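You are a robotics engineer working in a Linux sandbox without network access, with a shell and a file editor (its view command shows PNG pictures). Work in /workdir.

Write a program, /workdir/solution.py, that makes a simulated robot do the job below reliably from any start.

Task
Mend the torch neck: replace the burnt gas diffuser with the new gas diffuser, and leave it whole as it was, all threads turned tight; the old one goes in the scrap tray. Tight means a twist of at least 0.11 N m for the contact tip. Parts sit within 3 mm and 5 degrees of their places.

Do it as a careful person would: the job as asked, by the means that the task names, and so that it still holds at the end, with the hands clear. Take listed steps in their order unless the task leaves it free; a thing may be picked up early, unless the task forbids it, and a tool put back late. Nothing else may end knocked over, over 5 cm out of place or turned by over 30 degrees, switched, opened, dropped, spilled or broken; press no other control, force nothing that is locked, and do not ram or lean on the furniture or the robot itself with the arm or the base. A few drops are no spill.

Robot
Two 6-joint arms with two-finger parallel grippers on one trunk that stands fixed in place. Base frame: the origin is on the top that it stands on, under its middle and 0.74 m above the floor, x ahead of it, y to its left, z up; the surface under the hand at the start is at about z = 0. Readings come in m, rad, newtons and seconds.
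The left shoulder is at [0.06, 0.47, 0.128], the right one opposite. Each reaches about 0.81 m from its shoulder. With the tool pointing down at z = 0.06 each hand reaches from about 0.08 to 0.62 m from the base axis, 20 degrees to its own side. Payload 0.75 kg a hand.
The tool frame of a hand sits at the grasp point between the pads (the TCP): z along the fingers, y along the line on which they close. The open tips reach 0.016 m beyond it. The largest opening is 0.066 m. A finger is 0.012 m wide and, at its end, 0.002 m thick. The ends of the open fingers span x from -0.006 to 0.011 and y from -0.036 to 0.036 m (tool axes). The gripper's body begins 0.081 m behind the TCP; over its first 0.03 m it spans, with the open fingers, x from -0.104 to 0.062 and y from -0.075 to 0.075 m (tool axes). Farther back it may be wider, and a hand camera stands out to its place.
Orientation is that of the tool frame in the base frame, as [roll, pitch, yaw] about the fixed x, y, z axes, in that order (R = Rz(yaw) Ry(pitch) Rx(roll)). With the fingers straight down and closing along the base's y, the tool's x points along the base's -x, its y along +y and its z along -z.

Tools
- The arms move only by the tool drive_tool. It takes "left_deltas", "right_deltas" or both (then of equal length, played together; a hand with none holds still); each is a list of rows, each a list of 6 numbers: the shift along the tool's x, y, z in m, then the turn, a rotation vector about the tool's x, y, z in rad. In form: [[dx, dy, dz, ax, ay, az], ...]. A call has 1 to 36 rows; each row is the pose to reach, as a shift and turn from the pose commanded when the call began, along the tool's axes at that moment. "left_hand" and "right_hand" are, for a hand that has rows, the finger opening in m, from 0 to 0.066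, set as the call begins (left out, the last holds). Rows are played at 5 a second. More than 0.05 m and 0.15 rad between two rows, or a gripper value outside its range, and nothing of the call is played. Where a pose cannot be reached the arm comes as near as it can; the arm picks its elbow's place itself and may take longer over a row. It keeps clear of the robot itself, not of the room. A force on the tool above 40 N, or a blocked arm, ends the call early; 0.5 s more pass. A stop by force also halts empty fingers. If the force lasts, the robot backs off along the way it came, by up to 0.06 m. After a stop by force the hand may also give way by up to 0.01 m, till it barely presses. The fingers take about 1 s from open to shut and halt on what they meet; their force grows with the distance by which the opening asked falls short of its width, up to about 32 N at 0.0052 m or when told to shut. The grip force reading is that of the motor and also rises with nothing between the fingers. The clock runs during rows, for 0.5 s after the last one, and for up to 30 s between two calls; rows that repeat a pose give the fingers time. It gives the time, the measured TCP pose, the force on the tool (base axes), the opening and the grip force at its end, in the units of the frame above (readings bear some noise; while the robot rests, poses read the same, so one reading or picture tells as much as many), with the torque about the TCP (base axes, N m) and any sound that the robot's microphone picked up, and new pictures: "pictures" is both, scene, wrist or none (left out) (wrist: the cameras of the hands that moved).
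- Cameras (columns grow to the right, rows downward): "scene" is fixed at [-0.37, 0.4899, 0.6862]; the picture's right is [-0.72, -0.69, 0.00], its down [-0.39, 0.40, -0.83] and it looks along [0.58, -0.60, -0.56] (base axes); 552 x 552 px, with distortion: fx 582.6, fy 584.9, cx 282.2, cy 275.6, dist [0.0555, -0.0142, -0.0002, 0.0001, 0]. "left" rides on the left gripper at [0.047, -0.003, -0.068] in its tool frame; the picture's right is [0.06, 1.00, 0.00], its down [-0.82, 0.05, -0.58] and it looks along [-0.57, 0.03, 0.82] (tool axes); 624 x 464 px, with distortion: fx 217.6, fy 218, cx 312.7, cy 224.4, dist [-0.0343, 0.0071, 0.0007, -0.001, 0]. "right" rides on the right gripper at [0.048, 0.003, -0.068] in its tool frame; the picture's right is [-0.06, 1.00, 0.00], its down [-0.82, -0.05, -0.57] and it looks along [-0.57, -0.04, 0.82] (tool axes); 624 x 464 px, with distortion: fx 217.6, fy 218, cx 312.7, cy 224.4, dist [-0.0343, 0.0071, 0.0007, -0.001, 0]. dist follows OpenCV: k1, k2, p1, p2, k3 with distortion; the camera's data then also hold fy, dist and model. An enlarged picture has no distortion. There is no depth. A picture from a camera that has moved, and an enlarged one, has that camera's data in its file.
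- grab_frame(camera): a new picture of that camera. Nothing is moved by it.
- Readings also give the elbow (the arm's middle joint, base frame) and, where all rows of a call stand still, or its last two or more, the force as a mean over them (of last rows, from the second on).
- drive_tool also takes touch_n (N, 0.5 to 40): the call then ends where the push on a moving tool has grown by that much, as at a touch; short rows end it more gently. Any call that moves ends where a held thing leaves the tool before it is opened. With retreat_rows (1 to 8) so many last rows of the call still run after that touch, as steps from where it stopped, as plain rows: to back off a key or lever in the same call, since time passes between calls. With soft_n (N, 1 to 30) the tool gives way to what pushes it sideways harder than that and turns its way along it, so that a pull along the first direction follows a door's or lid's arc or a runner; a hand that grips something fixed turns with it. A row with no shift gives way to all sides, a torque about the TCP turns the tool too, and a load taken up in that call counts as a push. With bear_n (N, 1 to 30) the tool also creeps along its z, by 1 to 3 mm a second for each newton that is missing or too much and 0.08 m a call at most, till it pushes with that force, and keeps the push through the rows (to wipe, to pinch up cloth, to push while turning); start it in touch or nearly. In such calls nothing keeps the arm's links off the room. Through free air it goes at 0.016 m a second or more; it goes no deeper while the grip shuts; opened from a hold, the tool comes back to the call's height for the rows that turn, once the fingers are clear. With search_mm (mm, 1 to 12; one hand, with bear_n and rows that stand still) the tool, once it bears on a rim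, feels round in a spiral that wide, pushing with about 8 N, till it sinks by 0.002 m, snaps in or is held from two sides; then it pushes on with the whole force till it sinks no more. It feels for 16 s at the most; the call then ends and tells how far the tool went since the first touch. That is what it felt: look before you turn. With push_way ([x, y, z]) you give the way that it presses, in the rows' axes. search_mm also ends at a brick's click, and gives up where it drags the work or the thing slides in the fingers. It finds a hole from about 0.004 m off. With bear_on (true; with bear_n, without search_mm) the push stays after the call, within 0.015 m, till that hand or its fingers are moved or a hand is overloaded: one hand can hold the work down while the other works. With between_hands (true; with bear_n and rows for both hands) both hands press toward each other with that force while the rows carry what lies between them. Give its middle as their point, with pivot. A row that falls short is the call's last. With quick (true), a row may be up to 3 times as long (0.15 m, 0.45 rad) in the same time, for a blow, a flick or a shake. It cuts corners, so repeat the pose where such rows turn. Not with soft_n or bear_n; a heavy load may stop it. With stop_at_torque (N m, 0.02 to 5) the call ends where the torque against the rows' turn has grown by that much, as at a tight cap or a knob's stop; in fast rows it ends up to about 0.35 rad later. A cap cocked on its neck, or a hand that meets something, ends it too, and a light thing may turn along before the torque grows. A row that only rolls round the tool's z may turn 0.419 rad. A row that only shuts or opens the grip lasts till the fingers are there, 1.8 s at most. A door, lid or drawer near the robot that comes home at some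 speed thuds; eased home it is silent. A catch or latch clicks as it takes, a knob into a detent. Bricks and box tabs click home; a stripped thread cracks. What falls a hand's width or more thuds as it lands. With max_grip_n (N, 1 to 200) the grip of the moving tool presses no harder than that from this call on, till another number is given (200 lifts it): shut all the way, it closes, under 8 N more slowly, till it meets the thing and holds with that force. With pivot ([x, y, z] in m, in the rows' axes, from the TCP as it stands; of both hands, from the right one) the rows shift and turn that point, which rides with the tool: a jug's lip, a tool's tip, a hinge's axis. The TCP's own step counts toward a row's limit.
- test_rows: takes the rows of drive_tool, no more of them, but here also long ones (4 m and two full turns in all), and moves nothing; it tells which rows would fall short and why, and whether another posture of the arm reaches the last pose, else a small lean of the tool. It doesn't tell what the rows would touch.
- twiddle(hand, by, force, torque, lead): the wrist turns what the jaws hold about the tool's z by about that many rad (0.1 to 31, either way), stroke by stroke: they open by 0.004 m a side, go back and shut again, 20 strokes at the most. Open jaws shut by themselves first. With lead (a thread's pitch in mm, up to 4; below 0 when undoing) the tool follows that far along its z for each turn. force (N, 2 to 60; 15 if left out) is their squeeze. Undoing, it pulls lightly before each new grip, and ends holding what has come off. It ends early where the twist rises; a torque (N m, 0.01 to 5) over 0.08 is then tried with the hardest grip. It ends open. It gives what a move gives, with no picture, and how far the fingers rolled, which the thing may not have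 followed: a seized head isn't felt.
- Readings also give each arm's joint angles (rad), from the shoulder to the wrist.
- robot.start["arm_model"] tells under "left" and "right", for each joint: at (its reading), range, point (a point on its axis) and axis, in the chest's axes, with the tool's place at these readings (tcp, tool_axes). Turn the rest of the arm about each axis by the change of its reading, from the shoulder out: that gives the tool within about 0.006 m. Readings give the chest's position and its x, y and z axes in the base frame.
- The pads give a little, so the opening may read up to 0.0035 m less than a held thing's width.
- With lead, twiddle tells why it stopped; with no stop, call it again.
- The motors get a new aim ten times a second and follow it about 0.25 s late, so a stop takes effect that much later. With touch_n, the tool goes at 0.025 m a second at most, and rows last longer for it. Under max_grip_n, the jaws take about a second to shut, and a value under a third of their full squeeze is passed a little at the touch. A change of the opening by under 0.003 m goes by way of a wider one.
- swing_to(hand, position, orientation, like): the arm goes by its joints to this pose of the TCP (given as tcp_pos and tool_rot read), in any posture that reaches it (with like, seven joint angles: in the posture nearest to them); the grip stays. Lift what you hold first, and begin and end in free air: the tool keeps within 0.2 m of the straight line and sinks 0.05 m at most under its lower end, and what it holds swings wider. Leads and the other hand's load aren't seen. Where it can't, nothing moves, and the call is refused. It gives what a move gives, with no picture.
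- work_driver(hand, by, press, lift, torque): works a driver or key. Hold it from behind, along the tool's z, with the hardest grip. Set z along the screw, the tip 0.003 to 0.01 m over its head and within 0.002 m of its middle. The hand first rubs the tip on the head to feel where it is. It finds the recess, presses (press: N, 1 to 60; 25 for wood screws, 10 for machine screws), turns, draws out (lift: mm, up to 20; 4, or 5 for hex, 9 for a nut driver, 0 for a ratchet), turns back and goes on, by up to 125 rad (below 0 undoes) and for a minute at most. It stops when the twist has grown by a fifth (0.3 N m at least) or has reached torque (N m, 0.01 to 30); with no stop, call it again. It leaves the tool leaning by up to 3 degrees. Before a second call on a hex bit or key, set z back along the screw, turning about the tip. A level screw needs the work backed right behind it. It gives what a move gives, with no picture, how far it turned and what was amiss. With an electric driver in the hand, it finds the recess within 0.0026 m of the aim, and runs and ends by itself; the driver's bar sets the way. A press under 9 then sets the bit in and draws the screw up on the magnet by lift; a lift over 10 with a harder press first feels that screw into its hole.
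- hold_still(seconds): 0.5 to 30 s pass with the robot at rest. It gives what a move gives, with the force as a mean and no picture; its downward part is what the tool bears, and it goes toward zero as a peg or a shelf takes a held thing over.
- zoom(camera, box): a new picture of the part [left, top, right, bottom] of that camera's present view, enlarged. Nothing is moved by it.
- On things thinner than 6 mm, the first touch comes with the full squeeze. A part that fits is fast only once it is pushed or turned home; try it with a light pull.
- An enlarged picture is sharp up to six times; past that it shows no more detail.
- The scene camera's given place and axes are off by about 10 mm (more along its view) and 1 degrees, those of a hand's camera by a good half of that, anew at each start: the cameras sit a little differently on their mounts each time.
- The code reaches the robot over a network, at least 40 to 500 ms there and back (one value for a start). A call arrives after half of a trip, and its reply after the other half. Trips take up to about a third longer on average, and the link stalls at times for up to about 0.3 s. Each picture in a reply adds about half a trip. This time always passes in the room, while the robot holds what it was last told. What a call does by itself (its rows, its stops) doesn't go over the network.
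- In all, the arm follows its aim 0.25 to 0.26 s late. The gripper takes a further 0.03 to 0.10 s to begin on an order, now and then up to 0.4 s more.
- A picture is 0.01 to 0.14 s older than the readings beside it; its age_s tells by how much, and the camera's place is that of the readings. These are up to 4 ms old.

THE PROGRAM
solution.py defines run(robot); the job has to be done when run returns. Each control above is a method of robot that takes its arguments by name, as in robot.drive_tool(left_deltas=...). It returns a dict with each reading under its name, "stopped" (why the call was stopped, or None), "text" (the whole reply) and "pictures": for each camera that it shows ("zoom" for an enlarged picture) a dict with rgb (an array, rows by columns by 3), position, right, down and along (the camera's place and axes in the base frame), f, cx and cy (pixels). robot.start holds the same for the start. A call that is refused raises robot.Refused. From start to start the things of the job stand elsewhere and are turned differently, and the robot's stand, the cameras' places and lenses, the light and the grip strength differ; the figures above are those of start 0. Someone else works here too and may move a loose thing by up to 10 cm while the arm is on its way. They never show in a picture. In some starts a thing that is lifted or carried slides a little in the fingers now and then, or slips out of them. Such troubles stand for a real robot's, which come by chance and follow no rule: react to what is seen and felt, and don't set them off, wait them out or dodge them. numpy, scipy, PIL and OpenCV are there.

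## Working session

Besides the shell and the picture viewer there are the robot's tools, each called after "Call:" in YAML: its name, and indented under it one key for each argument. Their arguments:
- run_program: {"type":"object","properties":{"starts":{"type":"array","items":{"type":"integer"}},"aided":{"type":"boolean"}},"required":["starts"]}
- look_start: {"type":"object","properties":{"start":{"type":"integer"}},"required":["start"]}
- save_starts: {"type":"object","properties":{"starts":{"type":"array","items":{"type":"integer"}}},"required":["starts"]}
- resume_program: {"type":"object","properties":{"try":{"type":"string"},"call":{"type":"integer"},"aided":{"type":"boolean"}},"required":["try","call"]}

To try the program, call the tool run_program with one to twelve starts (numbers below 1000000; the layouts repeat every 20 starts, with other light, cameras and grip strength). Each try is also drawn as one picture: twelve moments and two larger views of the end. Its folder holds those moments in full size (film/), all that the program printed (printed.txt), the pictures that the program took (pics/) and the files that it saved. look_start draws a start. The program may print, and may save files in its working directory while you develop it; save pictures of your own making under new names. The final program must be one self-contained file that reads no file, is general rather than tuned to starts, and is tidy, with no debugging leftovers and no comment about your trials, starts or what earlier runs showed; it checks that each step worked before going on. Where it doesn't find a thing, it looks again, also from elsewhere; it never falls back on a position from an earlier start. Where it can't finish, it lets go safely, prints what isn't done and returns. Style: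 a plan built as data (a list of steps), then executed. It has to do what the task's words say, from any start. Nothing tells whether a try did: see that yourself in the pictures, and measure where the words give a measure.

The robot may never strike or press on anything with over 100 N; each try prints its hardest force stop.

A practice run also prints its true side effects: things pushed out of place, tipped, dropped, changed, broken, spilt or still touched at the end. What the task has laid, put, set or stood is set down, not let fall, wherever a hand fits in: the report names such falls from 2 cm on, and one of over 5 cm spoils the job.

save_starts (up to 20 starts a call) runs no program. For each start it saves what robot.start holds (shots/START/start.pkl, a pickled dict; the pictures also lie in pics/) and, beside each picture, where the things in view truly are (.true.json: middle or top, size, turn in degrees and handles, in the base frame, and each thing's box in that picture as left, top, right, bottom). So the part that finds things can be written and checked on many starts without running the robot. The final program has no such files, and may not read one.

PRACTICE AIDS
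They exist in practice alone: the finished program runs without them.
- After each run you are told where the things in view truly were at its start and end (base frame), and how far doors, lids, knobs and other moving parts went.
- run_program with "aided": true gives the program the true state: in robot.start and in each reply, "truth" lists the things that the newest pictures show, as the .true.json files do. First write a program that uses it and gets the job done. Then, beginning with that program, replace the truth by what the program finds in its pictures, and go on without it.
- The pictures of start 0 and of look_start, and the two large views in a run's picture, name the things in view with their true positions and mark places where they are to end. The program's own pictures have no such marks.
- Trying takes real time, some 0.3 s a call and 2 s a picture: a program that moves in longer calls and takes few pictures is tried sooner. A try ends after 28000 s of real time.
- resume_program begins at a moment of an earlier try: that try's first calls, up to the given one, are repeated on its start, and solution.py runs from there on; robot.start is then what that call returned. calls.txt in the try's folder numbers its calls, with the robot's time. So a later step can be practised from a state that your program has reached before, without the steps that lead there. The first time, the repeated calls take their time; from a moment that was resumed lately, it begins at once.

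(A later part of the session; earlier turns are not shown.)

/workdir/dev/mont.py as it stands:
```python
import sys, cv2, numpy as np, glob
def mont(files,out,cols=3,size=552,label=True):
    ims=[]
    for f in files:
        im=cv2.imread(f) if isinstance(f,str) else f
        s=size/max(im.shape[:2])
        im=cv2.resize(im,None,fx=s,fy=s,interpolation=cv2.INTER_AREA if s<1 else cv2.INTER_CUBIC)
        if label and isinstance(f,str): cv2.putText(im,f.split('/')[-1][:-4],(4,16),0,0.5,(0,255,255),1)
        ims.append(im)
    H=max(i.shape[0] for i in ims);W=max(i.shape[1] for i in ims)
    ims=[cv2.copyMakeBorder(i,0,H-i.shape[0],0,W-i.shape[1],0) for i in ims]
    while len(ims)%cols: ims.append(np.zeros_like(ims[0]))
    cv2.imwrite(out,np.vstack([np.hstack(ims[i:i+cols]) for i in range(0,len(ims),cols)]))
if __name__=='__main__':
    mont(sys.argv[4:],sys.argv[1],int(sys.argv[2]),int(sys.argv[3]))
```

```bash
cd /workdir; cat src/i_skills.py; cat dev/core.py
```

```text
# ---------------------------------------------------------------- skills

ENTRY = 0.174       # height of a part's foot where the tight fit on the torch begins
PITCH = 0.00125     # of the tip's thread
THREAD_START = 0.1707    # height of the tip's foot when it stands on the thread
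SNUG, TIGHT = 0.08, 0.18    # N m
DOWN = spin(Y, np.pi)
UPRIGHT_HOLD = DOWN @ shift(-0.028 * Z) @ spin(Z, np.pi / 6)    # the tip on the wrist's roll axis, gripped narrowest


def above(pose, height):
    return shift(Z * height) @ pose


class Skills:
    """What the arms can do with the parts."""

    def __init__(self, robot):
        self.arms = [Arm(robot, side) for side in ('left', 'right')]
        self.world = World(self.arms)
        self.eyes = Eyes(robot, self.world)
        self.tip_arm = None

    # ---- moving about

    def travel(self, arm, pose, without=None):
        arm.follow(list(self.world.route(arm, arm.joints_for(pose), without)))
        self.check_hold(arm)
        if arm.stopped:
            raise Trouble(f'the {arm.side} arm was stopped on its way: {arm.stopped}')

    def rest(self, *arms):
        for arm in arms:
            pose = shift([0.23, 0.41 * arm.sign, 0.14]) @ spin(Z, -0.33 * arm.sign) @ DOWN
            if norm(arm.pose[:3, 3] - pose[:3, 3]) > 0.04:
                self.travel(arm, pose)

    def other(self, arm):
        return self.arms[arm is self.arms[0]]

    def holder(self, part):
        return next((arm for arm in self.arms if arm.held is part), None)

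    def check_hold(self, arm):
        part = arm.held
        if part and arm.width < 2 * part.radius - 0.005:
            arm.held = None
            raise Trouble(f'the {part.name} has slipped out of the fingers')

    # ---- finding things

    def survey(self):
        views = []
        for x in (0.26, 0.08):
            for arm in self.arms:
                arm.line(shift([x, 0.14 * arm.sign, 0.335]) @ DOWN, step=0.03)
            for arm in self.arms:
                if arm.mount is arm.given_mount:
                    self.eyes.calibrate(arm)
                views.append(self.eyes.look(arm))
        self.eyes.map_table(views)
        new = self.world.parts['new diffuser']
        for arm, view in zip(self.arms, views[2:]):
            arm.correct(view.pose @ inverse(arm.pose @ arm.mount))
            if new.pose is None:
                self.eyes.spot(arm, new, view)
        self.rest(*self.arms)

    def search(self, part):
        """Looks for a part from one look-out after another."""
        for x, y in ((0.26, 0.14), (0.1, 0.14), (0.26, 0.03), (0.14, 0.27), (0.36, 0.25)):
            for arm in sorted(self.arms, key=lambda arm: arm.held is not None):
                self.rest(self.other(arm))
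                self.travel(arm, shift([x, y * arm.sign, 0.32]) @ DOWN)
                if self.eyes.spot(arm, part):
                    return
        raise Trouble(f'the {part.name} is not to be found')

    # ---- choosing grasps and places

    def best_grasp(self, arm, part, target=None, pose=None):
        """The mark, the tool's pose and the hold for picking a part up, if it then has to go to a target."""
        holds = np.array([hold(part, tilt) for tilt in TILTS])
        tools, marks = stances(self.world, arm, part, part.pose if pose is None else pose, holds)
        if target is not None:
            marks = np.minimum(marks, stances(self.world, arm, part, target, holds)[1].max(1, keepdims=True)) + 0.1 * marks
        marks = marks * np.interp(np.degrees(TILTS), [-60, -15, 0, 25, 45, 60], [0.3, 0.6, 0.8, 1, 1, 0.8])[:, None]
        best = np.unravel_index(marks.argmax(), marks.shape)
        return marks[best], tools[best], holds[best[0]]

    def free_place(self, part, arms):
        """A bare place on the table, out of the way, that suits these arms."""
        places = np.array([(x, y, 0) for x in np.arange(0.06, 0.42, 0.03) for y in np.arange(-0.3, 0.31, 0.03)])
        room = union(self.world.things(part))(places + 0.02 * Z)
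        keep = (room > 0.045) & self.eyes.bare(self.eyes.overview, places, 0.03)
        best = (0, None)
        for place, gap in zip(places[keep], room[keep]):
            mark = np.interp(gap, [0, 0.1], [0.3, 1]) * np.interp(abs(place[1]), [0, 0.18, 0.3], [0.8, 1, 0.9])
            for arm in arms:
                if mark > best[0]:
                    ways = [arm.in_hand] if arm.held is part else [hold(part, tilt) for tilt in np.radians([25, 35, 45])]
                    mark *= max(stances(self.world, arm, part, shift(place), np.array(ways))[1].max(), 0)
            best = max(best, (mark, shift(place)), key=lambda entry: entry[0])
        if best[1] is None:
            raise Trouble(f'no room to stand the {part.name}')
        return best[1]

    def heading(self, arm, pose):
        """The best turn about its own axis for the held part at that pose."""
        marks = stances(self.world, arm, arm.held, pose, arm.in_hand[None])[1][0]
        if marks.max() <= 0:
            raise Trouble(f'the {arm.side} arm cannot get the {arm.held.name} there')
        return spin(Z, HEADINGS[marks.argmax()])

    # ---- picking up and setting down

    def close_on(self, arm, part, in_hand):
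        arm.fingers(0.0)
        if abs(arm.width - 2 * part.radius + 0.001) > 0.0035:
            arm.fingers(part.opening)
            arm.line(above(arm.pose, part.rise))
            raise Trouble(f'the fingers did not close on the {part.name}')
        arm.held, arm.in_hand, part.pose = part, in_hand, None

    def pick(self, arm, part, target=None):
        """Takes a part from the table or off the torch."""
        self.rest(self.other(arm))
        mark, tool, in_hand = self.best_grasp(arm, part, target)
        if mark <= 0:
            raise Trouble(f'the {arm.side} arm cannot get at the {part.name}')
        grasp = inverse(part.pose) @ tool
        arm.fingers(part.opening)
        self.travel(arm, above(tool, part.rise))
        for height, doubt in ((0.012, Eyes.FAR), (0.0, Eyes.NEAR)):
            if part.mounted:
                self.eyes.fix(arm, doubt)
            elif not self.eyes.sight(arm, part, part.pose, doubt):
                part.pose = None
                self.eyes.spot(arm, part)
                arm.line(above(tool, part.rise + 0.01))
                raise Trouble(f'the {part.name} is not where it was')
            arm.settle(above(part.pose @ grasp, (arm.pose - part.pose @ grasp)[2, 3]), PAD, across=0.002, height=0.005, angle=0.03)
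            arm.line(above(part.pose @ grasp, height))
        arm.settle(part.pose @ grasp, PAD, across=0.0012, angle=0.02)
        tool, mounted = part.pose @ grasp, part.mounted
        self.close_on(arm, part, inverse(arm.pose) @ part.pose)
        part.mounted = False
        arm.line(above(tool, part.rise), step=0.005)
        self.check_hold(arm)
        self.eyes.check_grip(arm)

    def release(self, arm, pose):
        part = arm.held
        arm.relax()
        arm.fingers(part.opening)
        arm.held, part.pose = None, pose

    def set_down(self, arm, place):
        """Stands the held part on the table or in the tray."""
        part = arm.held
        place = place @ self.heading(arm, place)
        self.travel(arm, above(place @ inverse(arm.in_hand), 0.045))
        self.eyes.check_grip(arm)
        if place[2, 3] == 0 and not self.eyes.still_bare(arm, place):
            self.world.strays.append(drum(place, 0.03, 0.03))
            raise Trouble(f'something stands where the {part.name} was to go')
        tool = place @ inverse(arm.in_hand)
        arm.line(above(tool, 0.018))
        if arm.lower(above(tool, -0.02), arm.in_hand[:3, 3], push=0.002) < 0.001:
            arm.line(above(tool, 0.04))
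            raise Trouble(f'there is nothing under the {part.name}')
        self.check_hold(arm)
        arm.correct(shift(Z * (place - arm.pose @ arm.in_hand)[2, 3]))
        self.release(arm, shift((arm.pose @ arm.in_hand - place)[:3, 3]) @ place)
        arm.line(above(arm.pose, 0.015))
        stands = self.eyes.sight(arm, part, part.pose, Eyes.NEAR)
        arm.line(above(arm.pose, part.rise - 0.015))
        if not stands:
            part.pose = None
            raise Trouble(f'the {part.name} does not stand')

    def tray_floor(self):
        return above(self.world.places['tray'], 0.004)

    def put_in_tray(self, arm):
        for height in (0.13, 0.06):
            place = self.tray_floor() @ self.heading(arm, self.tray_floor())
            self.travel(arm, above(place @ inverse(arm.in_hand), height))
            if not (self.eyes.sight_tray(arm, False) or self.eyes.sight_tray(arm, True)):
                raise Trouble('the scrap tray is not where it was')
        self.set_down(arm, self.tray_floor())

    # ---- putting parts on the torch

    def insert(self, arm, heading, depth):
        """Lowers the held part on the torch until its foot is at that height."""
        part, eyes = arm.held, self.eyes
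        at = lambda height: self.world.torch @ shift(Z * height) @ heading @ inverse(arm.in_hand)
        self.travel(arm, at(part.mouth + 0.025))
        eyes.check_grip(arm)
        eyes.fix(arm, Eyes.FAR)
        arm.settle(at(part.mouth + 0.02), arm.in_hand[:3, 3], across=0.0012, height=0.006)
        for _ in range(3):
            arm.line(at(ENTRY + 0.008), step=0.005)
            eyes.check_grip(arm)
            eyes.fix(arm, Eyes.NEAR, 0.16)
            for _ in range(6):
                arm.lower(at(depth - 0.004), arm.in_hand[:3, 3], push=0.002)
                self.check_hold(arm)
                eyes.check_grip(arm)
                eyes.fix(arm, Eyes.NEAR, np.clip((arm.pose @ arm.in_hand)[2, 3] - 0.013, 0.115, 0.16))
                foot = (inverse(self.world.torch) @ arm.pose @ arm.in_hand)[:3, 3]
                print('   foot', foot * 1e3, arm.force) #dbg
                if foot[2] < depth + 0.0015:
                    return
                arm.slide(at(depth), arm.in_hand[:3, 3])
        arm.line(at(part.mouth + 0.025))
        raise Trouble(f'the {part.name} does not go on')

    def put_on(self, arm):
        part, seat = arm.held, self.world.seat(arm.held)
        self.insert(arm, self.heading(arm, seat), part.seat)
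        arm.lower(above(arm.pose, -0.01), arm.in_hand[:3, 3], push=0.005)
        self.release(arm, seat)
        part.mounted = True
        arm.line(above(arm.pose, part.rise))
        self.eyes.fix(arm, Eyes.NEAR)
        self.eyes.measure(arm, part)

    # ---- the thread

    def stroke_range(self, arm, pose):
        """A mark for the best wrist stroke round the tip, the tool's pose where it begins, and its angle."""
        tip = self.world.parts['tip']
        tools = pose @ spin(Z, np.arange(6) * np.pi / 3) @ inverse(UPRIGHT_HOLD)
        options = []
        for tool, stroke in ((tool, k * np.pi / 3) for tool in tools for k in (1, 2, 3, 4)):
            sweep = arm.joints_for(above(tool, 0.03)) + np.outer(np.linspace(0, stroke, 16), np.eye(6)[5])
            ease = min(arm.chain.ease(sweep).min(), 10 * self.world.room(arm, sweep, tip.opening, tip).min())
            options.append((min(ease, 0.15) * stroke + 0.2 * ease, tool, stroke))
        return max(options, key=lambda option: option[0])

    def roll(self, arm, angle, rise=0.0, pace=0.3, **options):
        """Turns the hand about the tip's axis; a positive angle screws in."""
        axis = arm.in_hand if arm.held else UPRIGHT_HOLD
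        shares = np.linspace(0, 1, min(int(abs(angle) / pace) + 2, 36))[1:]
        arm.drive([axis @ shift(Z * rise * share) @ spin(Z, -angle * share) @ inverse(axis) for share in shares], **options)

    def turn_in(self, arm, angle, torque):
        """Screws in at an even pace; tells whether the twist has reached that torque."""
        self.roll(arm, angle, -PITCH * angle / (2 * np.pi), 0.025, stop_at_torque=torque)
        print('   turn', angle, torque, arm.stopped, arm.width) #dbg
        return 'torque' in (arm.stopped or '')

    def follows_pull(self, arm):
        before = arm.pose
        arm.line(above(before, 0.007), free=False)
        print('   pulled', (arm.pose - before)[:3, 3] * 1e3, arm.width, arm.stopped) #dbg
        return (arm.pose - before)[2, 3] > 0.0012 and arm.width > 0.01

    def reach_round_tip(self, arm, undo):
        """Brings the open fingers round the tip's flats. Gives the tool's pose there and the stroke."""
        tip = self.world.parts['tip']
        self.rest(self.other(arm))
        arm.fingers(tip.opening)
        _, tool, stroke = self.stroke_range(arm, tip.pose)
        self.travel(arm, above(tool @ spin(Z, stroke / 2), 0.04))
        self.eyes.fix(arm, Eyes.FAR)
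        self.eyes.measure(arm, tip)
        _, tool, stroke = self.stroke_range(arm, tip.pose)
        tool = tool @ spin(Z, stroke * undo)
        for height in (0.035, 0.012):
            arm.line(above(tool, height))
            self.eyes.fix(arm, Eyes.NEAR)
        return tool, stroke

    def grip_flats(self, arm, tool):
        tip = self.world.parts['tip']
        arm.line(tool)
        arm.settle(tool, across=0.0008, height=0.0025)
        arm.fingers(0.0)
        if not 0.0105 < arm.width < 0.017:
            arm.fingers(tip.opening)
            arm.line(above(tool, tip.rise))
            raise Trouble('the fingers did not close on the tip')

    def unscrew(self):
        """Turns the tip out, stroke by stroke, until it follows a light pull."""
        arm, tip = self.tip_arm, self.world.parts['tip']
        tool, stroke = self.reach_round_tip(arm, undo=True)
        rise = PITCH * stroke / (2 * np.pi)
        for _ in range(int(8 * PITCH / rise)):
            self.grip_flats(arm, tool)
            self.roll(arm, -stroke, rise + 0.001)
            if self.follows_pull(arm):
                arm.held, arm.in_hand, tip.pose, tip.mounted = tip, UPRIGHT_HOLD, None, False
                arm.line(above(arm.pose, 0.03), step=0.005)
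                self.check_hold(arm)
                self.eyes.check_grip(arm)
                return
            arm.relax()
            arm.fingers(tip.opening)
            self.roll(arm, stroke)
            tool, tip.pose = above(tool, rise), above(tip.pose, rise)
        arm.line(above(tool, tip.rise))
        raise Trouble('the tip does not come out')

    def start_thread(self, arm):
        """Sets the held tip in its hole and gives it the first stroke."""
        tip, seat = arm.held, self.world.seat(arm.held)
        self.rest(self.other(arm))
        self.insert(arm, inverse(seat) @ self.stroke_range(arm, seat)[1] @ UPRIGHT_HOLD, THREAD_START)
        self.turn_in(arm, np.pi / 2, SNUG)
        across = (arm.pose @ arm.in_hand)[:3, 0]
        if self.follows_pull(arm):
            arm.line(above(arm.pose, 0.02))
            raise Trouble('the thread has not caught')
        self.release(arm, above(on_table(*seat[:2, 3], np.arctan2(across[1], across[0])), THREAD_START))
        tip.mounted = True
        arm.line(above(arm.pose, 0.035))

    def tighten(self):
        """Turns the tip in until it is snug, and then slowly with a new grip until it is tight."""
        arm, tip = self.tip_arm, self.world.parts['tip']
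        tool, stroke = self.reach_round_tip(arm, undo=False)
        snug = False
        for _ in range(int(12 * np.pi / stroke) + 4):
            self.grip_flats(arm, tool)
            before = arm.q[5]
            reached = self.turn_in(arm, *((0.8, TIGHT) if snug else (stroke, SNUG)))
            turned = arm.q[5] - before
            arm.relax()
            arm.fingers(tip.opening)
            tip.pose = tip.pose @ shift(-Z * PITCH * turned / (2 * np.pi)) @ spin(Z, -turned)
            if reached or snug or arm.stopped:
                self.eyes.fix(arm, Eyes.NEAR)
                self.eyes.measure(arm, tip)
            print('   turned', turned, 'tip at', tip.pose[2, 3]) #dbg
            if reached and snug:
                break
            snug = reached
            _, tool, stroke = self.stroke_range(arm, tip.pose)
            self.roll(arm, arm.joints_for(tool)[5] - arm.q[5])
        arm.line(above(arm.pose, 0.04))
        if not (reached and snug):
            raise Trouble('the tip does not come tight')
import glob, sys, pickle, time
from lib import load, Log, SH, orient, azim, rpy, truth
from mont import mont
for _f in sorted(glob.glob('/workdir/src/[a-z]_*.py')): exec(compile(open(_f).read(),_f,'exec'))
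np.set_printoptions(precision=3, suppress=True, linewidth=200)
def picture(view,k=1): return cv2.resize((255*(view.rgb[:,:,::-1]/255.)**0.6).astype('uint8'),None,fx=k,fy=k,interpolation=cv2.INTER_CUBIC)
def draw(view,shape,pose,k=1,im=None,others=(),text=''):
    im=picture(view,k) if im is None else im; o=Outline(view,shape,pose,others)
    if len(o.points):
        m,ok=o.match(2)
        for (u,v),g in zip((o.pixels+.5)*k-.5,ok&(abs(m)<1)): cv2.circle(im,(int(u*16),int(v*16)),20,(0,255,255) if g else (255,0,255),-1,cv2.LINE_AA,4)
    cv2.putText(im,text,(4,18),0,0.6,(255,255,0),2); return im
def pics(run):
    L=load(glob.glob(f'/workdir/runs/{run:03d}_*')[0]); return L
import os
class D: robot=None; n=0; moves=False; truth={}
def note(tag,arm,fit):
    D.n+=1; x=fit.x*fit.spread*np.r_[1e3,1e3,1e3,57.3,57.3,57.3]; call=D.robot.n-1 if D.robot else 0
    print(f'  [{call}] {tag} {arm.side[0] if arm else ""} sup {fit.support:.2f}/{fit.count} x',' '.join(f'{v:.1f}' for v in x))
    if D.robot:
        os.makedirs('ov',exist_ok=True); v=fit.views[-1]
        cv2.imwrite(f'ov/{call:03d}_{D.n}.jpg',draw(v,fit.shapes[-1],fit.pose,others=fit.others,text=f'{call} {tag} {fit.support:.2f}'))
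        with open('log/fits.pkl','ab') as f: pickle.dump(dict(call=call,tag=tag,side=arm and arm.side,pose=fit.pose,guess=fit.guess,views=[w.pose for w in fit.views],tool=arm and arm.pose,read=arm and arm.read,width=arm and arm.width,held=arm and arm.held and arm.held.name,in_hand=arm and arm.in_hand,support=fit.support,state=D.job and {k:(p.mounted,p.pose) for k,p in D.job.world.parts.items()},torch=D.job.world.torch),f)
def note_move(arm,before,q,last):
    if D.moves: print(f'     [{D.robot.n-1}] {arm.side[0]} to',arm.links(q)[2][:3,3]*1e3,'miss',np.round((arm.chain.tool(arm.q)-arm.chain.tool(q))[:3,3]*1e3,1),'dq',np.round((q-before)*1e3).astype(int),'err',np.round((arm.q-q)*1e3).astype(int),arm.stopped or '')
def dump(job,name):
    S=dict(call=D.robot.n-1,arms=[{k:(v.name if k=='held' and v else v) for k,v in vars(a).items() if k not in('robot',)} for a in job.arms],
      parts={k:{a:b for a,b in vars(p).items() if a in('pose','mounted')} for k,p in job.world.parts.items()},torch=job.world.torch,places=job.world.places,
      overview=[(dict(vars(v),screen=[])) for v in job.eyes.overview],tip_arm=job.tip_arm and job.tip_arm.side,extra={k:v for k,v in vars(job).items() if isinstance(v,(bool,int,float))})
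    S['arms']=[dict(a,chain=vars(a['chain'])) for a in S['arms']]
    pickle.dump(S,open(name,'wb'))
def undump(job,name):
    S=pickle.load(open(name,'rb'))
    for a,s in zip(job.arms,S['arms']):
        vars(a.chain).update(s.pop('chain')); vars(a).update(s); a.held=a.held and job.world.parts[a.held]
        if S['tip_arm']==a.side: job.tip_arm=a
    for k,p in S['parts'].items(): vars(job.world.parts[k]).update(p)
    job.world.torch,job.world.places=S['torch'],S['places']; vars(job).update(S['extra'])
    for d in S['overview']: v=View.__new__(View); vars(v).update(d); job.eyes.overview.append(v)
    D.robot.n=S['call']+1
def start(robot,state=None):
    if state:
        run=os.path.dirname(state); first=pickle.load(open(run+'/log/all.pkl','rb'))[3]
        for p in first['pictures'].values(): p['rgb']=cv2.imdecode(p['rgb'],1)[:,:,::-1].copy()
        class R:
            start=first; Refused=robot.Refused
            def __getattr__(s,n): return getattr(robot,n)
        D.robot=Log(R())
    else: D.robot=Log(robot)
    D.job=Job(D.robot)
    if state: undump(D.job,state)
    return D.job
```

```bash
cd /workdir; cat src/c_solid.py src/d_fit.py src/e_parts.py src/f_colour.py
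```

```text
# ---------------------------------------------------------------- solids
# A solid is a function that gives the signed distance of points from it.

def box(pose, half):
    back = inverse(pose)

    def distance(points):
        out = np.abs(apply(back, points)) - half
        return norm(np.maximum(out, 0), axis=-1) + np.minimum(out.max(-1), 0)
    return distance


def rod(a, b, radius):
    a, along = np.asarray(a, float), np.subtract(b, a)

    def distance(points):
        share = np.clip((points - a) @ along / (along @ along), 0, 1)
        return norm(points - a - share[..., None] * along, axis=-1) - radius
    return distance


def drum(pose, radius, height):
    back = inverse(pose)

    def distance(points):
        local = apply(back, points)
        out = np.stack([norm(local[..., :2], axis=-1) - radius, np.abs(local[..., 2] - height / 2) - height / 2], -1)
        return norm(np.maximum(out, 0), axis=-1) + np.minimum(out.max(-1), 0)
    return distance


def placed(pose, solid):
    back = inverse(pose)
    return lambda points: solid(apply(back, points))


def union(solids):
    solids = list(solids)
    return lambda points: np.min([solid(points) for solid in solids], axis=0)


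def fingers_solid(width):
    """The two wedge-shaped fingers, in the tool frame."""
    def distance(points):
        x, y, back = points[..., 0], np.abs(points[..., 1]) - width / 2, FINGER_END - points[..., 2]
        return np.max([-back, -y, x - 0.0092 - 0.2 * back, -x - 0.0012 - 0.36 * back, y - 0.002 - 0.55 * back], axis=0)
    return distance


# ---------------------------------------------------------------- fitting edge models to pictures
# An edge point is a row of: place, direction along the edge, direction out of the thing, and its
# tint, which says how log RGB changes from outside to inside.

RED, BLUE, YELLOW = np.array([1, -.7, -.3]), np.array([-.3, -.7, 1]), np.array([.7, .3, -1])
GREY, SOOT = np.array([.9, -.8, .4]), np.array([-.25, -.1, -.65])
BRIGHT, DARK, EITHER = np.array([.4, .4, .2]), np.array([-.4, -.4, -.2]), np.zeros(3)


class View:
    """A picture and its camera."""

    def __init__(self, picture):
        self.rgb = picture['rgb'].astype('f4')
        axes = np.c_[picture['right'], picture['down'], picture['along']]
        self.pose = frame(Rotation.from_matrix(axes).as_matrix(), picture['position'])
        self.f = np.array([picture['f'], picture.get('fy', picture['f'])])
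        self.centre = np.array([picture['cx'], picture['cy']])
        self.dist = np.array(picture.get('dist', np.zeros(5)), float)
        self.size = np.array(self.rgb.shape[1::-1])
        self.screen = []    # solids of the own hand that hide things

    @cached_property
    def masks(self):
        return colour_masks(self)

    def pixels(self, points):
        local = (points - self.pose[:3, 3]) @ self.pose[:3, :3]
        x, y = np.moveaxis(np.clip(local[..., :2] / np.maximum(local[..., 2:], 1e-3), -3, 3), -1, 0)
        k1, k2, p1, p2, _ = self.dist
        r2 = x * x + y * y
        swell = 1 + k1 * r2 + k2 * r2 * r2
        return self.centre + self.f * np.stack([x * swell + 2 * p1 * x * y + p2 * (r2 + 2 * x * x),
                                                y * swell + p1 * (r2 + 2 * y * y) + 2 * p2 * x * y], -1)

    def on_level(self, pixels, height):
        """Where the rays through these pixels meet a level plane."""
        flat = (np.reshape(pixels, (-1, 1, 2)) - self.centre) / self.f
        flat = cv2.undistortPoints(flat, np.eye(3), self.dist)[:, 0]
        rays = np.c_[flat, np.ones(len(flat))] @ self.pose[:3, :3].T
        return self.pose[:3, 3] + rays * (height - self.pose[2, 3]) / np.minimum(rays[:, 2:], -1e-3)

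    def shows(self, pixels, margin=0):
        return ((pixels >= margin) & (pixels <= self.size - 1 - margin)).all(-1)

    def sample(self, image, pixels):
        index = np.clip(np.rint(pixels).astype(int), 0, self.size - 1)
        return image[index[..., 1], index[..., 0]]

    def clear(self, points, solids=()):
        """Which points have a free line of sight."""
        solids = [*solids, *self.screen]
        way = self.pose[:3, 3] - points
        length = norm(way, axis=-1, keepdims=True)
        steps = np.cumsum(np.minimum(0.0006 * 1.15 ** np.arange(50), 0.004))
        steps = np.c_[np.minimum(steps, length), np.maximum(length - np.arange(0.05, 0.12, 0.004), steps[0])]
        probes = points[:, None] + unit(way)[:, None] * steps[..., None]
        return (union(solids)(probes) > -2e-4).all(1) if solids else np.ones(len(points), bool)


def edge_points(places, along, outward, tint):
    return np.hstack([np.broadcast_to(part, places.shape) for part in (places, along, outward, tint)])


def edge_line(a, b, outward, tint, count):
    a, b = np.array(a, float), np.array(b, float)
    return edge_points(a + np.outer((np.arange(count) + .5) / count, b - a), unit(b - a), outward, tint)


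def circle(count):
    angles = np.arange(count) * 2 * np.pi / count
    return np.c_[np.cos(angles), np.sin(angles), np.zeros(count)]


class Shape:
    """A thing as the cameras see it: its edges from a given eye, and the solid that hides them."""

    def __init__(self, edges, solid):
        self.edges, self.solid = edges, solid

    def __add__(self, other):
        return Shape(lambda eye: np.vstack([self.edges(eye), other.edges(eye)]), union([self.solid, other.solid]))

    def at(self, pose):
        def edges(eye):
            rows = self.edges(apply(inverse(pose), eye))
            turned = rows[:, 3:9].reshape(-1, 2, 3) @ pose[:3, :3].T
            return np.c_[apply(pose, rows[:, :3]), turned.reshape(-1, 6), rows[:, 9:]]
        return Shape(edges, placed(pose, self.solid))


def turned_shape(profile, count=36):
    """A turned part. Its convex profile runs out along the bottom, up, and in along the top, as rows of
    radius (mm), height (mm), the tint of the face that follows, and the tint of the ring itself
    where the faces on both sides of it show (None: no edge is seen there)."""
    corners = np.array([row[:2] for row in profile]) * 1e-3
    runs = unit(np.diff(corners, axis=0))
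    normals, radial = np.c_[runs[:, 1], -runs[:, 0]], circle(count)
    lift = lambda pair, spokes=radial: pair[0] * spokes + pair[1] * Z

    def edges(eye):
        rows = []
        for i in range(1, len(corners) - 1):
            ring = lift(corners[i])
            before, after = (np.sum(unit(eye - ring) * lift(normals[k]), 1) for k in (i - 1, i))
            outward = lift(unit(normals[i - 1] + normals[i]))
            for mask, out, tint in (((before > 0.05) & (after < 0), outward, profile[i - 1][2]),
                                    ((before < 0) & (after > 0.05), outward, profile[i][2]),
                                    ((before > 0.15) & (after > 0.15), lift(runs[i]), profile[i][3])):
                if tint is not None:
                    rows.append(edge_points(ring, np.cross(Z, radial), out, tint)[mask])
        for (r0, z0), (r1, z1), row in zip(corners, corners[1:], profile):
            slant = (r0 + (r1 - r0) * (eye[2] - z0) / max(z1 - z0, 1e-6)) / max(norm(eye[:2]), 1e-6)
            if z1 - z0 > 0.004 and abs(slant) < 1 and row[2] is not None:
                for side in (1, -1):
                    spoke = turn(Z * (np.arctan2(eye[1], eye[0]) + side * np.arccos(slant))) @ X
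                    rows.append(edge_line(lift((r0, z0), spoke), lift((r1, z1), spoke), spoke, row[2],
                                          int(min(4 + 350 * (z1 - z0), 18))))
        return np.vstack(rows)

    def solid(points):
        section = np.stack([norm(points[..., :2], axis=-1), points[..., 2]], -1)
        return (section @ normals.T - np.sum(corners[:-1] * normals, 1)).max(-1)
    return Shape(edges, solid)


class Outline:
    """The edge points of a shape that one view can show, and their normals in the picture."""

    def __init__(self, view, shape, pose, others=()):
        shape = shape.at(pose)
        rows = shape.edges(view.pose[:3, 3])
        rows = rows[view.shows(view.pixels(rows[:, :3]), 3)]
        rows = rows[view.clear(rows[:, :3], [shape.solid, *others])]
        self.view, self.points, self.tints = view, rows[:, :3], rows[:, 9:]
        self.pixels = view.pixels(self.points)
        along, out = (view.pixels(self.points + 1e-4 * rows[:, k:k + 3]) - self.pixels for k in (3, 6))
        self.normals = unit(along[:, ::-1] * [1, -1])
        self.normals *= np.sign(np.sum(self.normals * out, 1))[:, None]

    def offsets(self, motions):
        """How far (px) each motion of the shape takes each point along its normal."""
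        moved = self.points @ np.swapaxes(motions[:, :3, :3], 1, 2) + motions[:, None, :3, 3]
        return np.sum((self.view.pixels(moved) - self.pixels) * self.normals, -1)

    def contrast(self, motions, scale):
        """For each motion, how well the tints agree with the picture blurred to a scale (px)."""
        image = cv2.GaussianBlur(np.log(self.view.rgb + 10), (0, 0), 0.6 * scale)
        moved = self.view.pixels(self.points @ np.swapaxes(motions[:, :3, :3], 1, 2) + motions[:, None, :3, 3])
        step = (self.view.sample(image, moved - scale * self.normals)
                - self.view.sample(image, moved + scale * self.normals))
        agreement = np.where(self.tints.any(1), np.sum(step * self.tints, -1), 0.15 * np.abs(step).sum(-1))
        return (np.tanh(agreement / 0.25) * self.view.shows(moved)).sum(-1)

    def match(self, reach):
        """The offset (px) to the best edge within reach of each point, and whether there is one."""
        across = np.arange(-reach - 3, reach + 3.01, 0.5)
        grid = (self.pixels[:, None, None] + self.normals[:, None, None] * across[:, None, None]
                + (self.normals[:, ::-1] * [1, -1])[:, None, None] * np.array([-1.5, 0, 1.5])[:, None])
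        strips = cv2.remap(self.view.rgb, grid.reshape(len(grid), -1, 2).astype('f4'), None, cv2.INTER_LINEAR,
                           borderMode=cv2.BORDER_REPLICATE).reshape(*grid.shape[:3], 3).mean(2)
        slope = -2 * gaussian_filter1d(strips, 2, axis=1, order=1)
        relative = slope / (gaussian_filter1d(strips, 3, axis=1) + 10)
        strength = np.maximum(np.einsum('nsk,nk->ns', relative, self.tints),
                              np.where(self.tints.any(1), 0.2, 0.5)[:, None] * norm(relative, axis=2))
        strength = (strength * np.exp(-0.5 * (across / reach) ** 2))[:, 6:-6]
        each, best = np.arange(len(grid)), strength.argmax(1)
        found = (strength[each, best] > 0.025) & (best > 0) & (best < strength.shape[1] - 1)
        near = best[:, None] + 6 + np.arange(-4, 5)
        weight = np.maximum(np.einsum('nsk,nk->ns', slope[each[:, None], near], slope[each, best + 6]), 0) ** 2
        return (weight * across[near]).sum(1) / (weight.sum(1) + 1e-9), found


class Fit:
    """The pose of a shape in some views, starting from a guess.

    The guess may be off by `spread`: one sigma of shift along, and turn about, the axes of the frame
    `pivot`. `support` is the share of the shape's edge points that were found where the fit puts them."""

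    def __init__(self, views, shape, guess, pivot, spread, others=(), search=True):
        self.views, self.guess, self.others = views, guess, others
        self.shapes = shape if isinstance(shape, list) else [shape] * len(views)
        self.pivot, self.spread = pivot, np.array(spread, float)
        starts = self.search() if search else [np.zeros(6)]
        self.support, self.count, self.x = max((self.polish(x) for x in starts), key=lambda result: result[0])
        self.pose = self.motion(self.x) @ guess

    def motion(self, x):
        row = x * self.spread
        return self.pivot @ frame(turn(row[..., 3:]), row[..., :3]) @ inverse(self.pivot)

    def outlines(self, x):
        found = [Outline(view, shape, self.motion(x) @ self.guess, self.others)
                 for view, shape in zip(self.views, self.shapes)]
        return [outline for outline in found if len(outline.points)]

    def slopes(self, outline, x):
        return outline.offsets(self.motion(x + 1e-3 * np.eye(6)) @ inverse(self.motion(x))).T / 1e-3

    def search(self):
        """Random search from coarse to fine in the first view; gives the best few distinct poses."""
        random = np.random.default_rng(0)
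        outline = Outline(self.views[0], self.shapes[0], self.guess, self.others)
        if len(outline.points) < 10:
            return [np.zeros(6)]
        slopes = self.slopes(outline, np.zeros(6))
        metric = slopes.T @ slopes / len(slopes)
        scale = max(np.sqrt(np.trace(metric)) / 4, 1.5)
        crowd = np.vstack([np.zeros(6), 1.3 * random.normal(size=(1500, 6))])
        for step in range(int(np.log(scale / 1.2) / 0.35) + 3):
            score = outline.contrast(self.motion(crowd), scale) / len(slopes) - 0.004 * (crowd ** 2).sum(1)
            crowd, best = crowd[np.argsort(-score)], []
            while len(crowd) and len(best) < 12:
                best.append(crowd[0])
                apart = crowd - crowd[0]
                crowd = crowd[np.sum(apart @ metric * apart, 1) > scale ** 2]
            noise = np.linalg.cholesky(np.linalg.inv(4 * metric / scale ** 2 + 2 * np.eye(6)))
            parents = np.repeat(best, 120 // (1 + np.arange(len(best))), axis=0)
            crowd = np.vstack([best, parents + random.normal(size=parents.shape) @ noise.T])
            scale = max(scale * 0.7, 1.2)
        return best[:3]

    def polish(self, x):
        widest = min(view.f[0] for view in self.views)
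        for reach in (4, 3, 2):
            outlines = self.outlines(x)
            if not outlines:
                return 0, 0, x
            matches = [o.match(reach * (o.view.f[0] / widest) ** (0.3 * (reach - 1.5))) for o in outlines]
            miss, found = (np.concatenate(part) for part in zip(*matches))
            slopes = np.vstack([self.slopes(outline, x) for outline in outlines])
            change = np.zeros(6)
            for sigma in np.geomspace(reach, 0.6, 6):
                weight = 0.5 * found / (1 + ((miss - slopes @ change) / sigma) ** 2) ** 2 / max(sigma, 1) ** 2
                change = np.linalg.solve(slopes.T @ (slopes * weight[:, None]) + np.eye(6), slopes.T @ (weight * miss) - x)
            x = x + change
        hits = found * np.exp(-0.5 * ((miss - slopes @ change) / 0.8) ** 2)
        return hits.sum() / max(len(hits), 20), len(hits), x


# ---------------------------------------------------------------- the things of the job
# The torch's frame lies on the table under its upright end, with y toward its foot plate.
# A part's frame lies at its foot, with z along its axis.

FINGER_END = 0.016
LF=[-0.0225,1.064,0.1515]
G = {'cr': 13.35, 'c0': 116.1, 'c1': 132.0, 'k0': 132.0, 'kr': 10.75, 'k1': 150.0, 'ur': 5.75, 'u1': 173.0, 'ut': 5.3, 'hole': 3.88, 'dr': 9.98, 'dh': 24.0, 'dt': 9.8, 'di': 6.5, 'db': 10.0, 'ta': 65.0, 'tb': 50.0, 'g0': 3.74, 'g1': 15.53, 'cc': 1.0, 'cd': 1.0, 'kc': 1.5, 'uc': 0.6, 'dc': 0.58, 'dd': 0.58, 'sr': 13.48, 'sz': 55.65, 'st': 10.45, 'si': 8.36, 'sh': 78.0, 'sb': 10.6, 'tr': 3.47, 'nr': 6.0, 'h0': 8.0, 'h1': 28.0, 'th': 42.0, 'hr': 7.0, 'px': 40.0, 'py': 59.7, 'pc': 55.0, 'bx': 30.0, 'by': 47.8, 'br': 6.4, 'bz': 9.0, 'xa': 9.0, 'xb': -1.0, 'zb': 16.04, 'ft': 1.6, 'bbx': -6.91, 'bby': 1.92, 'ox': 3.87, 'oy': 9.15, 'gap':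 -0.17, 'u2': 172.4}


def stand_shape():
    def edges(eye):
        rows, half, middle = [], np.array([G['px'], G['py'], 0]) * 1e-3, Y * G['pc'] * 1e-3
        for out in (X, -X, Y, -Y):
            centre, run = middle + out * half, 0.95 * np.cross(Z, out) * half
            centre = centre + Z * (0 if (eye - centre) @ out > 0 else 0.0077)
            rows.append(edge_line(centre - run, centre + run, out, BLUE, 14))
        for corner in ((1, 1), (1, -1), (-1, 1), (-1, -1)):
            bolt = middle + np.array([G['bx'] * corner[0], G['by'] * corner[1], G['bz']]) * 1e-3
            rows.append(edge_points(bolt + G['br'] * 1e-3 * circle(10), np.cross(Z, circle(10)), circle(10), (.8, .4, -.4)))
        return np.vstack(rows)
    return Shape(edges, union([box(shift([0, 0.05, 0.047]) @ spin(X, np.pi / 4), [0.025, 0.022, 0.018]),
                               rod([0, 0, 0.1], [0, 0.068, 0.028], 0.013), rod([0, 0, 0.1], [0, 0, 0.12], 0.011)]))


def neck_shape():
    collar = [(0, G['c0'], None, None), (G['cr'] - G['cd'], G['c0'], DARK, None), (G['cr'], G['c0'] + G['cd'], DARK, None),
              (G['cr'], G['c1'] - G['cc'], DARK, None), (G['cr'] - G['cc'], G['c1'], None, None), (0, G['c1'], None, None)]
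    body = [(0, G['k0'], None, None), (G['kr'], G['k0'], YELLOW, None), (G['kr'], G['k1'] - G['kc'], YELLOW, None),
            (G['kr'] - G['kc'], G['k1'], YELLOW, None), (0, G['k1'], None, None)]
    return turned_shape(collar) + turned_shape(body)


def stud_shape():
    return turned_shape([(0, G['k1'] - 5, None, None), (G['ur'], G['k1'] - 5, YELLOW, None), (G['ur'], G['u1'] - G['uc'], YELLOW, None),
                         (G['ur'] - G['uc'], G['u1'], YELLOW, None), (G['hole'] + 0.5, G['u1'], BRIGHT, None),
                         (G['hole'], G['u2'], BRIGHT, BRIGHT), (G['hole'], 165, None, None)])


def diffuser_shape(tint):
    r, i, h, c, d = G['dr'], G['di'], G['dh'], G['dc'], G['dd']
    return turned_shape([(i, d, None, None), (i + d, 0, tint, None), (r - c, 0, tint, None), (r, c, tint, DARK),
                         (r, h - c, tint, DARK), (r - c, h, tint, None), (i + d, h, BRIGHT, None),
                         (i, h - d, BRIGHT, BRIGHT), (i, d, None, None)])


def shroud_shape():
    return turned_shape([(G['sb'], 0, RED, None), (G['sr'], 0, RED, EITHER), (G['sr'], G['g0'], YELLOW, RED),
                         (G['sr'], G['g1'], RED, -RED), (G['sr'], G['sz'], RED, None),
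                         (G['st'], G['sh'], RED, DARK), (G['si'], G['sh'], BRIGHT, BRIGHT), (G['si'], 60, None, None)])


def tip_shape():
    cone = turned_shape([(0, G['h1'], None, None), (G['nr'], G['h1'], EITHER, None), (G['tr'], G['th'], RED, EITHER),
                         (0, G['th'], None, None)], 24)
    stub = turned_shape([(0, 0, RED, None), (3.2, 0, RED, EITHER), (3.2, G['h0'], None, None), (0, G['h0'], None, None)], 12)
    corners, flats = circle(6) * G['hr'] * 1e-3 / np.cos(np.pi / 6), circle(12)[1::2]
    low, high = Z * G['h0'] * 1e-3, Z * G['h1'] * 1e-3

    def edges(eye):
        rows = [np.zeros((0, 12))]
        facing = np.sum(unit(eye - corners - high) * flats, 1)
        for k, (a, b, flat) in enumerate(zip(corners, np.roll(corners, -1, 0), flats)):
            if facing[k] > 0.05:
                rows.append(edge_line(a + low, b + low, -Z, EITHER, 5))
            if facing[k] > 0.05 or eye[2] > high[2]:
                rows.append(edge_line(a + high, b + high, flat + Z, EITHER if facing[k] > 0 else RED, 5))
            if max(facing[k], facing[k - 1]) > 0.05:
                rows.append(edge_line(a + low, a + high, np.cross(Z, a) if min(facing[k], facing[k - 1]) > 0 else a,
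                                      EITHER if min(facing[k], facing[k - 1]) > 0 else RED, 7))
        return np.vstack(rows)

    def solid(points):
        return np.max([(points @ flats.T).max(-1) - G['hr'] * 1e-3, low[2] - points[..., 2], points[..., 2] - high[2]], axis=0)
    return Shape(edges, solid) + cone + stub


def tray_shape():
    half = np.array([G['ta'], G['tb'], 0]) * 1e-3
    runs = {tuple(out): np.cross(Z, out) * (half - 0.02) for out in (X, -X, Y, -Y)}
    rim = np.vstack([edge_line(out * half + 0.03 * Z - run, out * half + 0.03 * Z + run, out, RED, 16)
                     for out, run in runs.items()])
    return Shape(lambda eye: rim, lambda points: np.ones(points.shape[:-1]))


def fingers_shape(width):
    rows = []
    for side in (1, -1):
        at = lambda x, y, z: np.array([x, side * ((width * 1e3 + G['gap']) / 2 + y), z]) * 1e-3
        front, back, outer = at(G['xa'], 0, 16), at(G['xb'], 0, G['zb']), at(G['xa'], G['ft'], 16)
        rows += [edge_line(front, back, -side * Y, DARK, 12), edge_line(front, outer, X + Z, DARK, 3),
                 edge_line(back, at(G['xb'] + G['bbx'], G['bby'], G['zb'] - 20), -side * Y, DARK, 16),
                 edge_line(outer, at(G['xa'] + G['ox'], G['ft'] + G['oy'], -4), side * Y, DARK, 16)]
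    return Shape(lambda eye: np.vstack(rows), lambda points: np.ones(points.shape[:-1]))


# ---------------------------------------------------------------- finding things by their colour

def colour_masks(view):
    """Which pixels have which colour, judged against the green of the table."""
    red, green, blue = np.moveaxis(np.log(cv2.GaussianBlur(view.rgb, (0, 0), 0.6) + 5), -1, 0)
    tones = np.stack([red - green, blue - green, green], -1)
    table = (tones[..., 0] < -0.1) & (tones[..., 1] < -0.05) & (green > 3.3)
    table[int(view.centre[1]):] &= table[:int(view.centre[1])].sum() < 5000
    red, blue, light = np.moveaxis(tones - (np.median(tones[table], 0) if table.any() else (-0.2, -0.2, 4.5)), -1, 0)
    return {'table': (np.abs(red) < 0.15) & (np.abs(blue) < 0.15) & (light > -0.9),
            'blue': (blue > 0.28) & (red < 0.3) & (light > -1.7) & (light < 0.1),
            'red': (red > 0.5) & (blue > -0.12) & (light > -2.2),
            'wood': (red > 0.33) & (red < 0.7) & (blue < 0) & (light > -0.45),
            'white': (red > 0.1) & (red < 0.36) & (blue > -0.02) & (light > 0.2),
            'brown': (red > 0.45) & (blue < -0.12) & (light > -1.9)}


def on_table(x, y, yaw=0.0):
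    return frame(turn(np.multiply.outer(yaw, Z)), np.stack([x, y, 0 * x], -1))


def within_work_area(points):
    return (points[..., 0] > -0.2) & (points[..., 0] < 0.7) & (np.abs(points[..., 1]) < 0.45)


class Panel:
    """A coloured rectangle on a thing that stands on the table."""

    def __init__(self, colour, pose, half, rim):
        steps = np.linspace(-1, 1, 7)
        grid = np.array([(a, b, 0) for a in steps for b in steps])
        border = grid[np.abs(grid).max(1) == 1]
        half, rim = np.append(half, 0), np.array([rim, rim, 0])
        self.colour, self.height, self.size = colour, pose[2, 3], half.max()
        self.inside = apply(pose, np.vstack([grid * (half - 0.4 * rim), border * (half - rim)]))
        self.outside = apply(pose, np.vstack([border * (half + 0.6 * rim), border * (half + 1.5 * rim)]))

    def score(self, views, places):
        poses, total = on_table(*places.T), 0
        for view in views:
            own, table = view.masks[self.colour].astype('f4'), view.masks['table']
            for points, sign in ((self.inside, 1), (self.outside, -0.7)):
                pixels = view.pixels(points @ np.swapaxes(poses[:, :3, :3], 1, 2) + poses[:, None, :3, 3])
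                total = total + sign * (view.sample(own - table, pixels) * view.shows(pixels)).mean(1)
        return total

    def shown(self, view, pose):
        return self.score([view], np.array([[pose[0, 3], pose[1, 3], np.arctan2(pose[1, 0], pose[0, 0])]]))[0] > 0

    def find(self, views):
        """The thing's pose, or None."""
        random, seeds = np.random.default_rng(0), [np.zeros((0, 3))]
        for view in views:
            pixels = np.argwhere(view.masks[self.colour])[:, ::-1].astype(float)
            if len(pixels):
                points = view.on_level(random.choice(pixels, 3000), self.height)
                seeds.append(points[within_work_area(points)][:1600 // len(views)])
        places = np.vstack(seeds)
        if not len(places):
            return None
        places[:, 2] = random.uniform(-np.pi, np.pi, len(places))
        for step in range(10):
            best = places[np.argsort(-self.score(views, places))[:max(40 - 5 * step, 5)]]
            spread = np.array([self.size, self.size, 1.3]) * 0.3 * 0.7 ** step
            places = np.vstack([best, random.choice(best, 400) + random.normal(size=(400, 3)) * spread])
        place = best.mean(0) if np.ptp(best, axis=0).max() < 0.05 else best[0]
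        seen = max(self.score([view], place[None])[0] for view in views)
        return on_table(*place) if seen > 0.75 else None


PLATE = Panel('blue', shift([0, 0, 0.008]), (0.04, 0.06), 0.012)
TRAY = Panel('red', shift([0, 0, 0.025]), (0.065, 0.05), 0.012)
BLOCK = Panel('wood', shift([0, 0, 0.02]), (0.045, 0.025), 0.01)
LEAFLET = Panel('white', shift([0, LF[0], 0.133]) @ spin(X, LF[1]), (0.21, LF[2]), 0.02)
```

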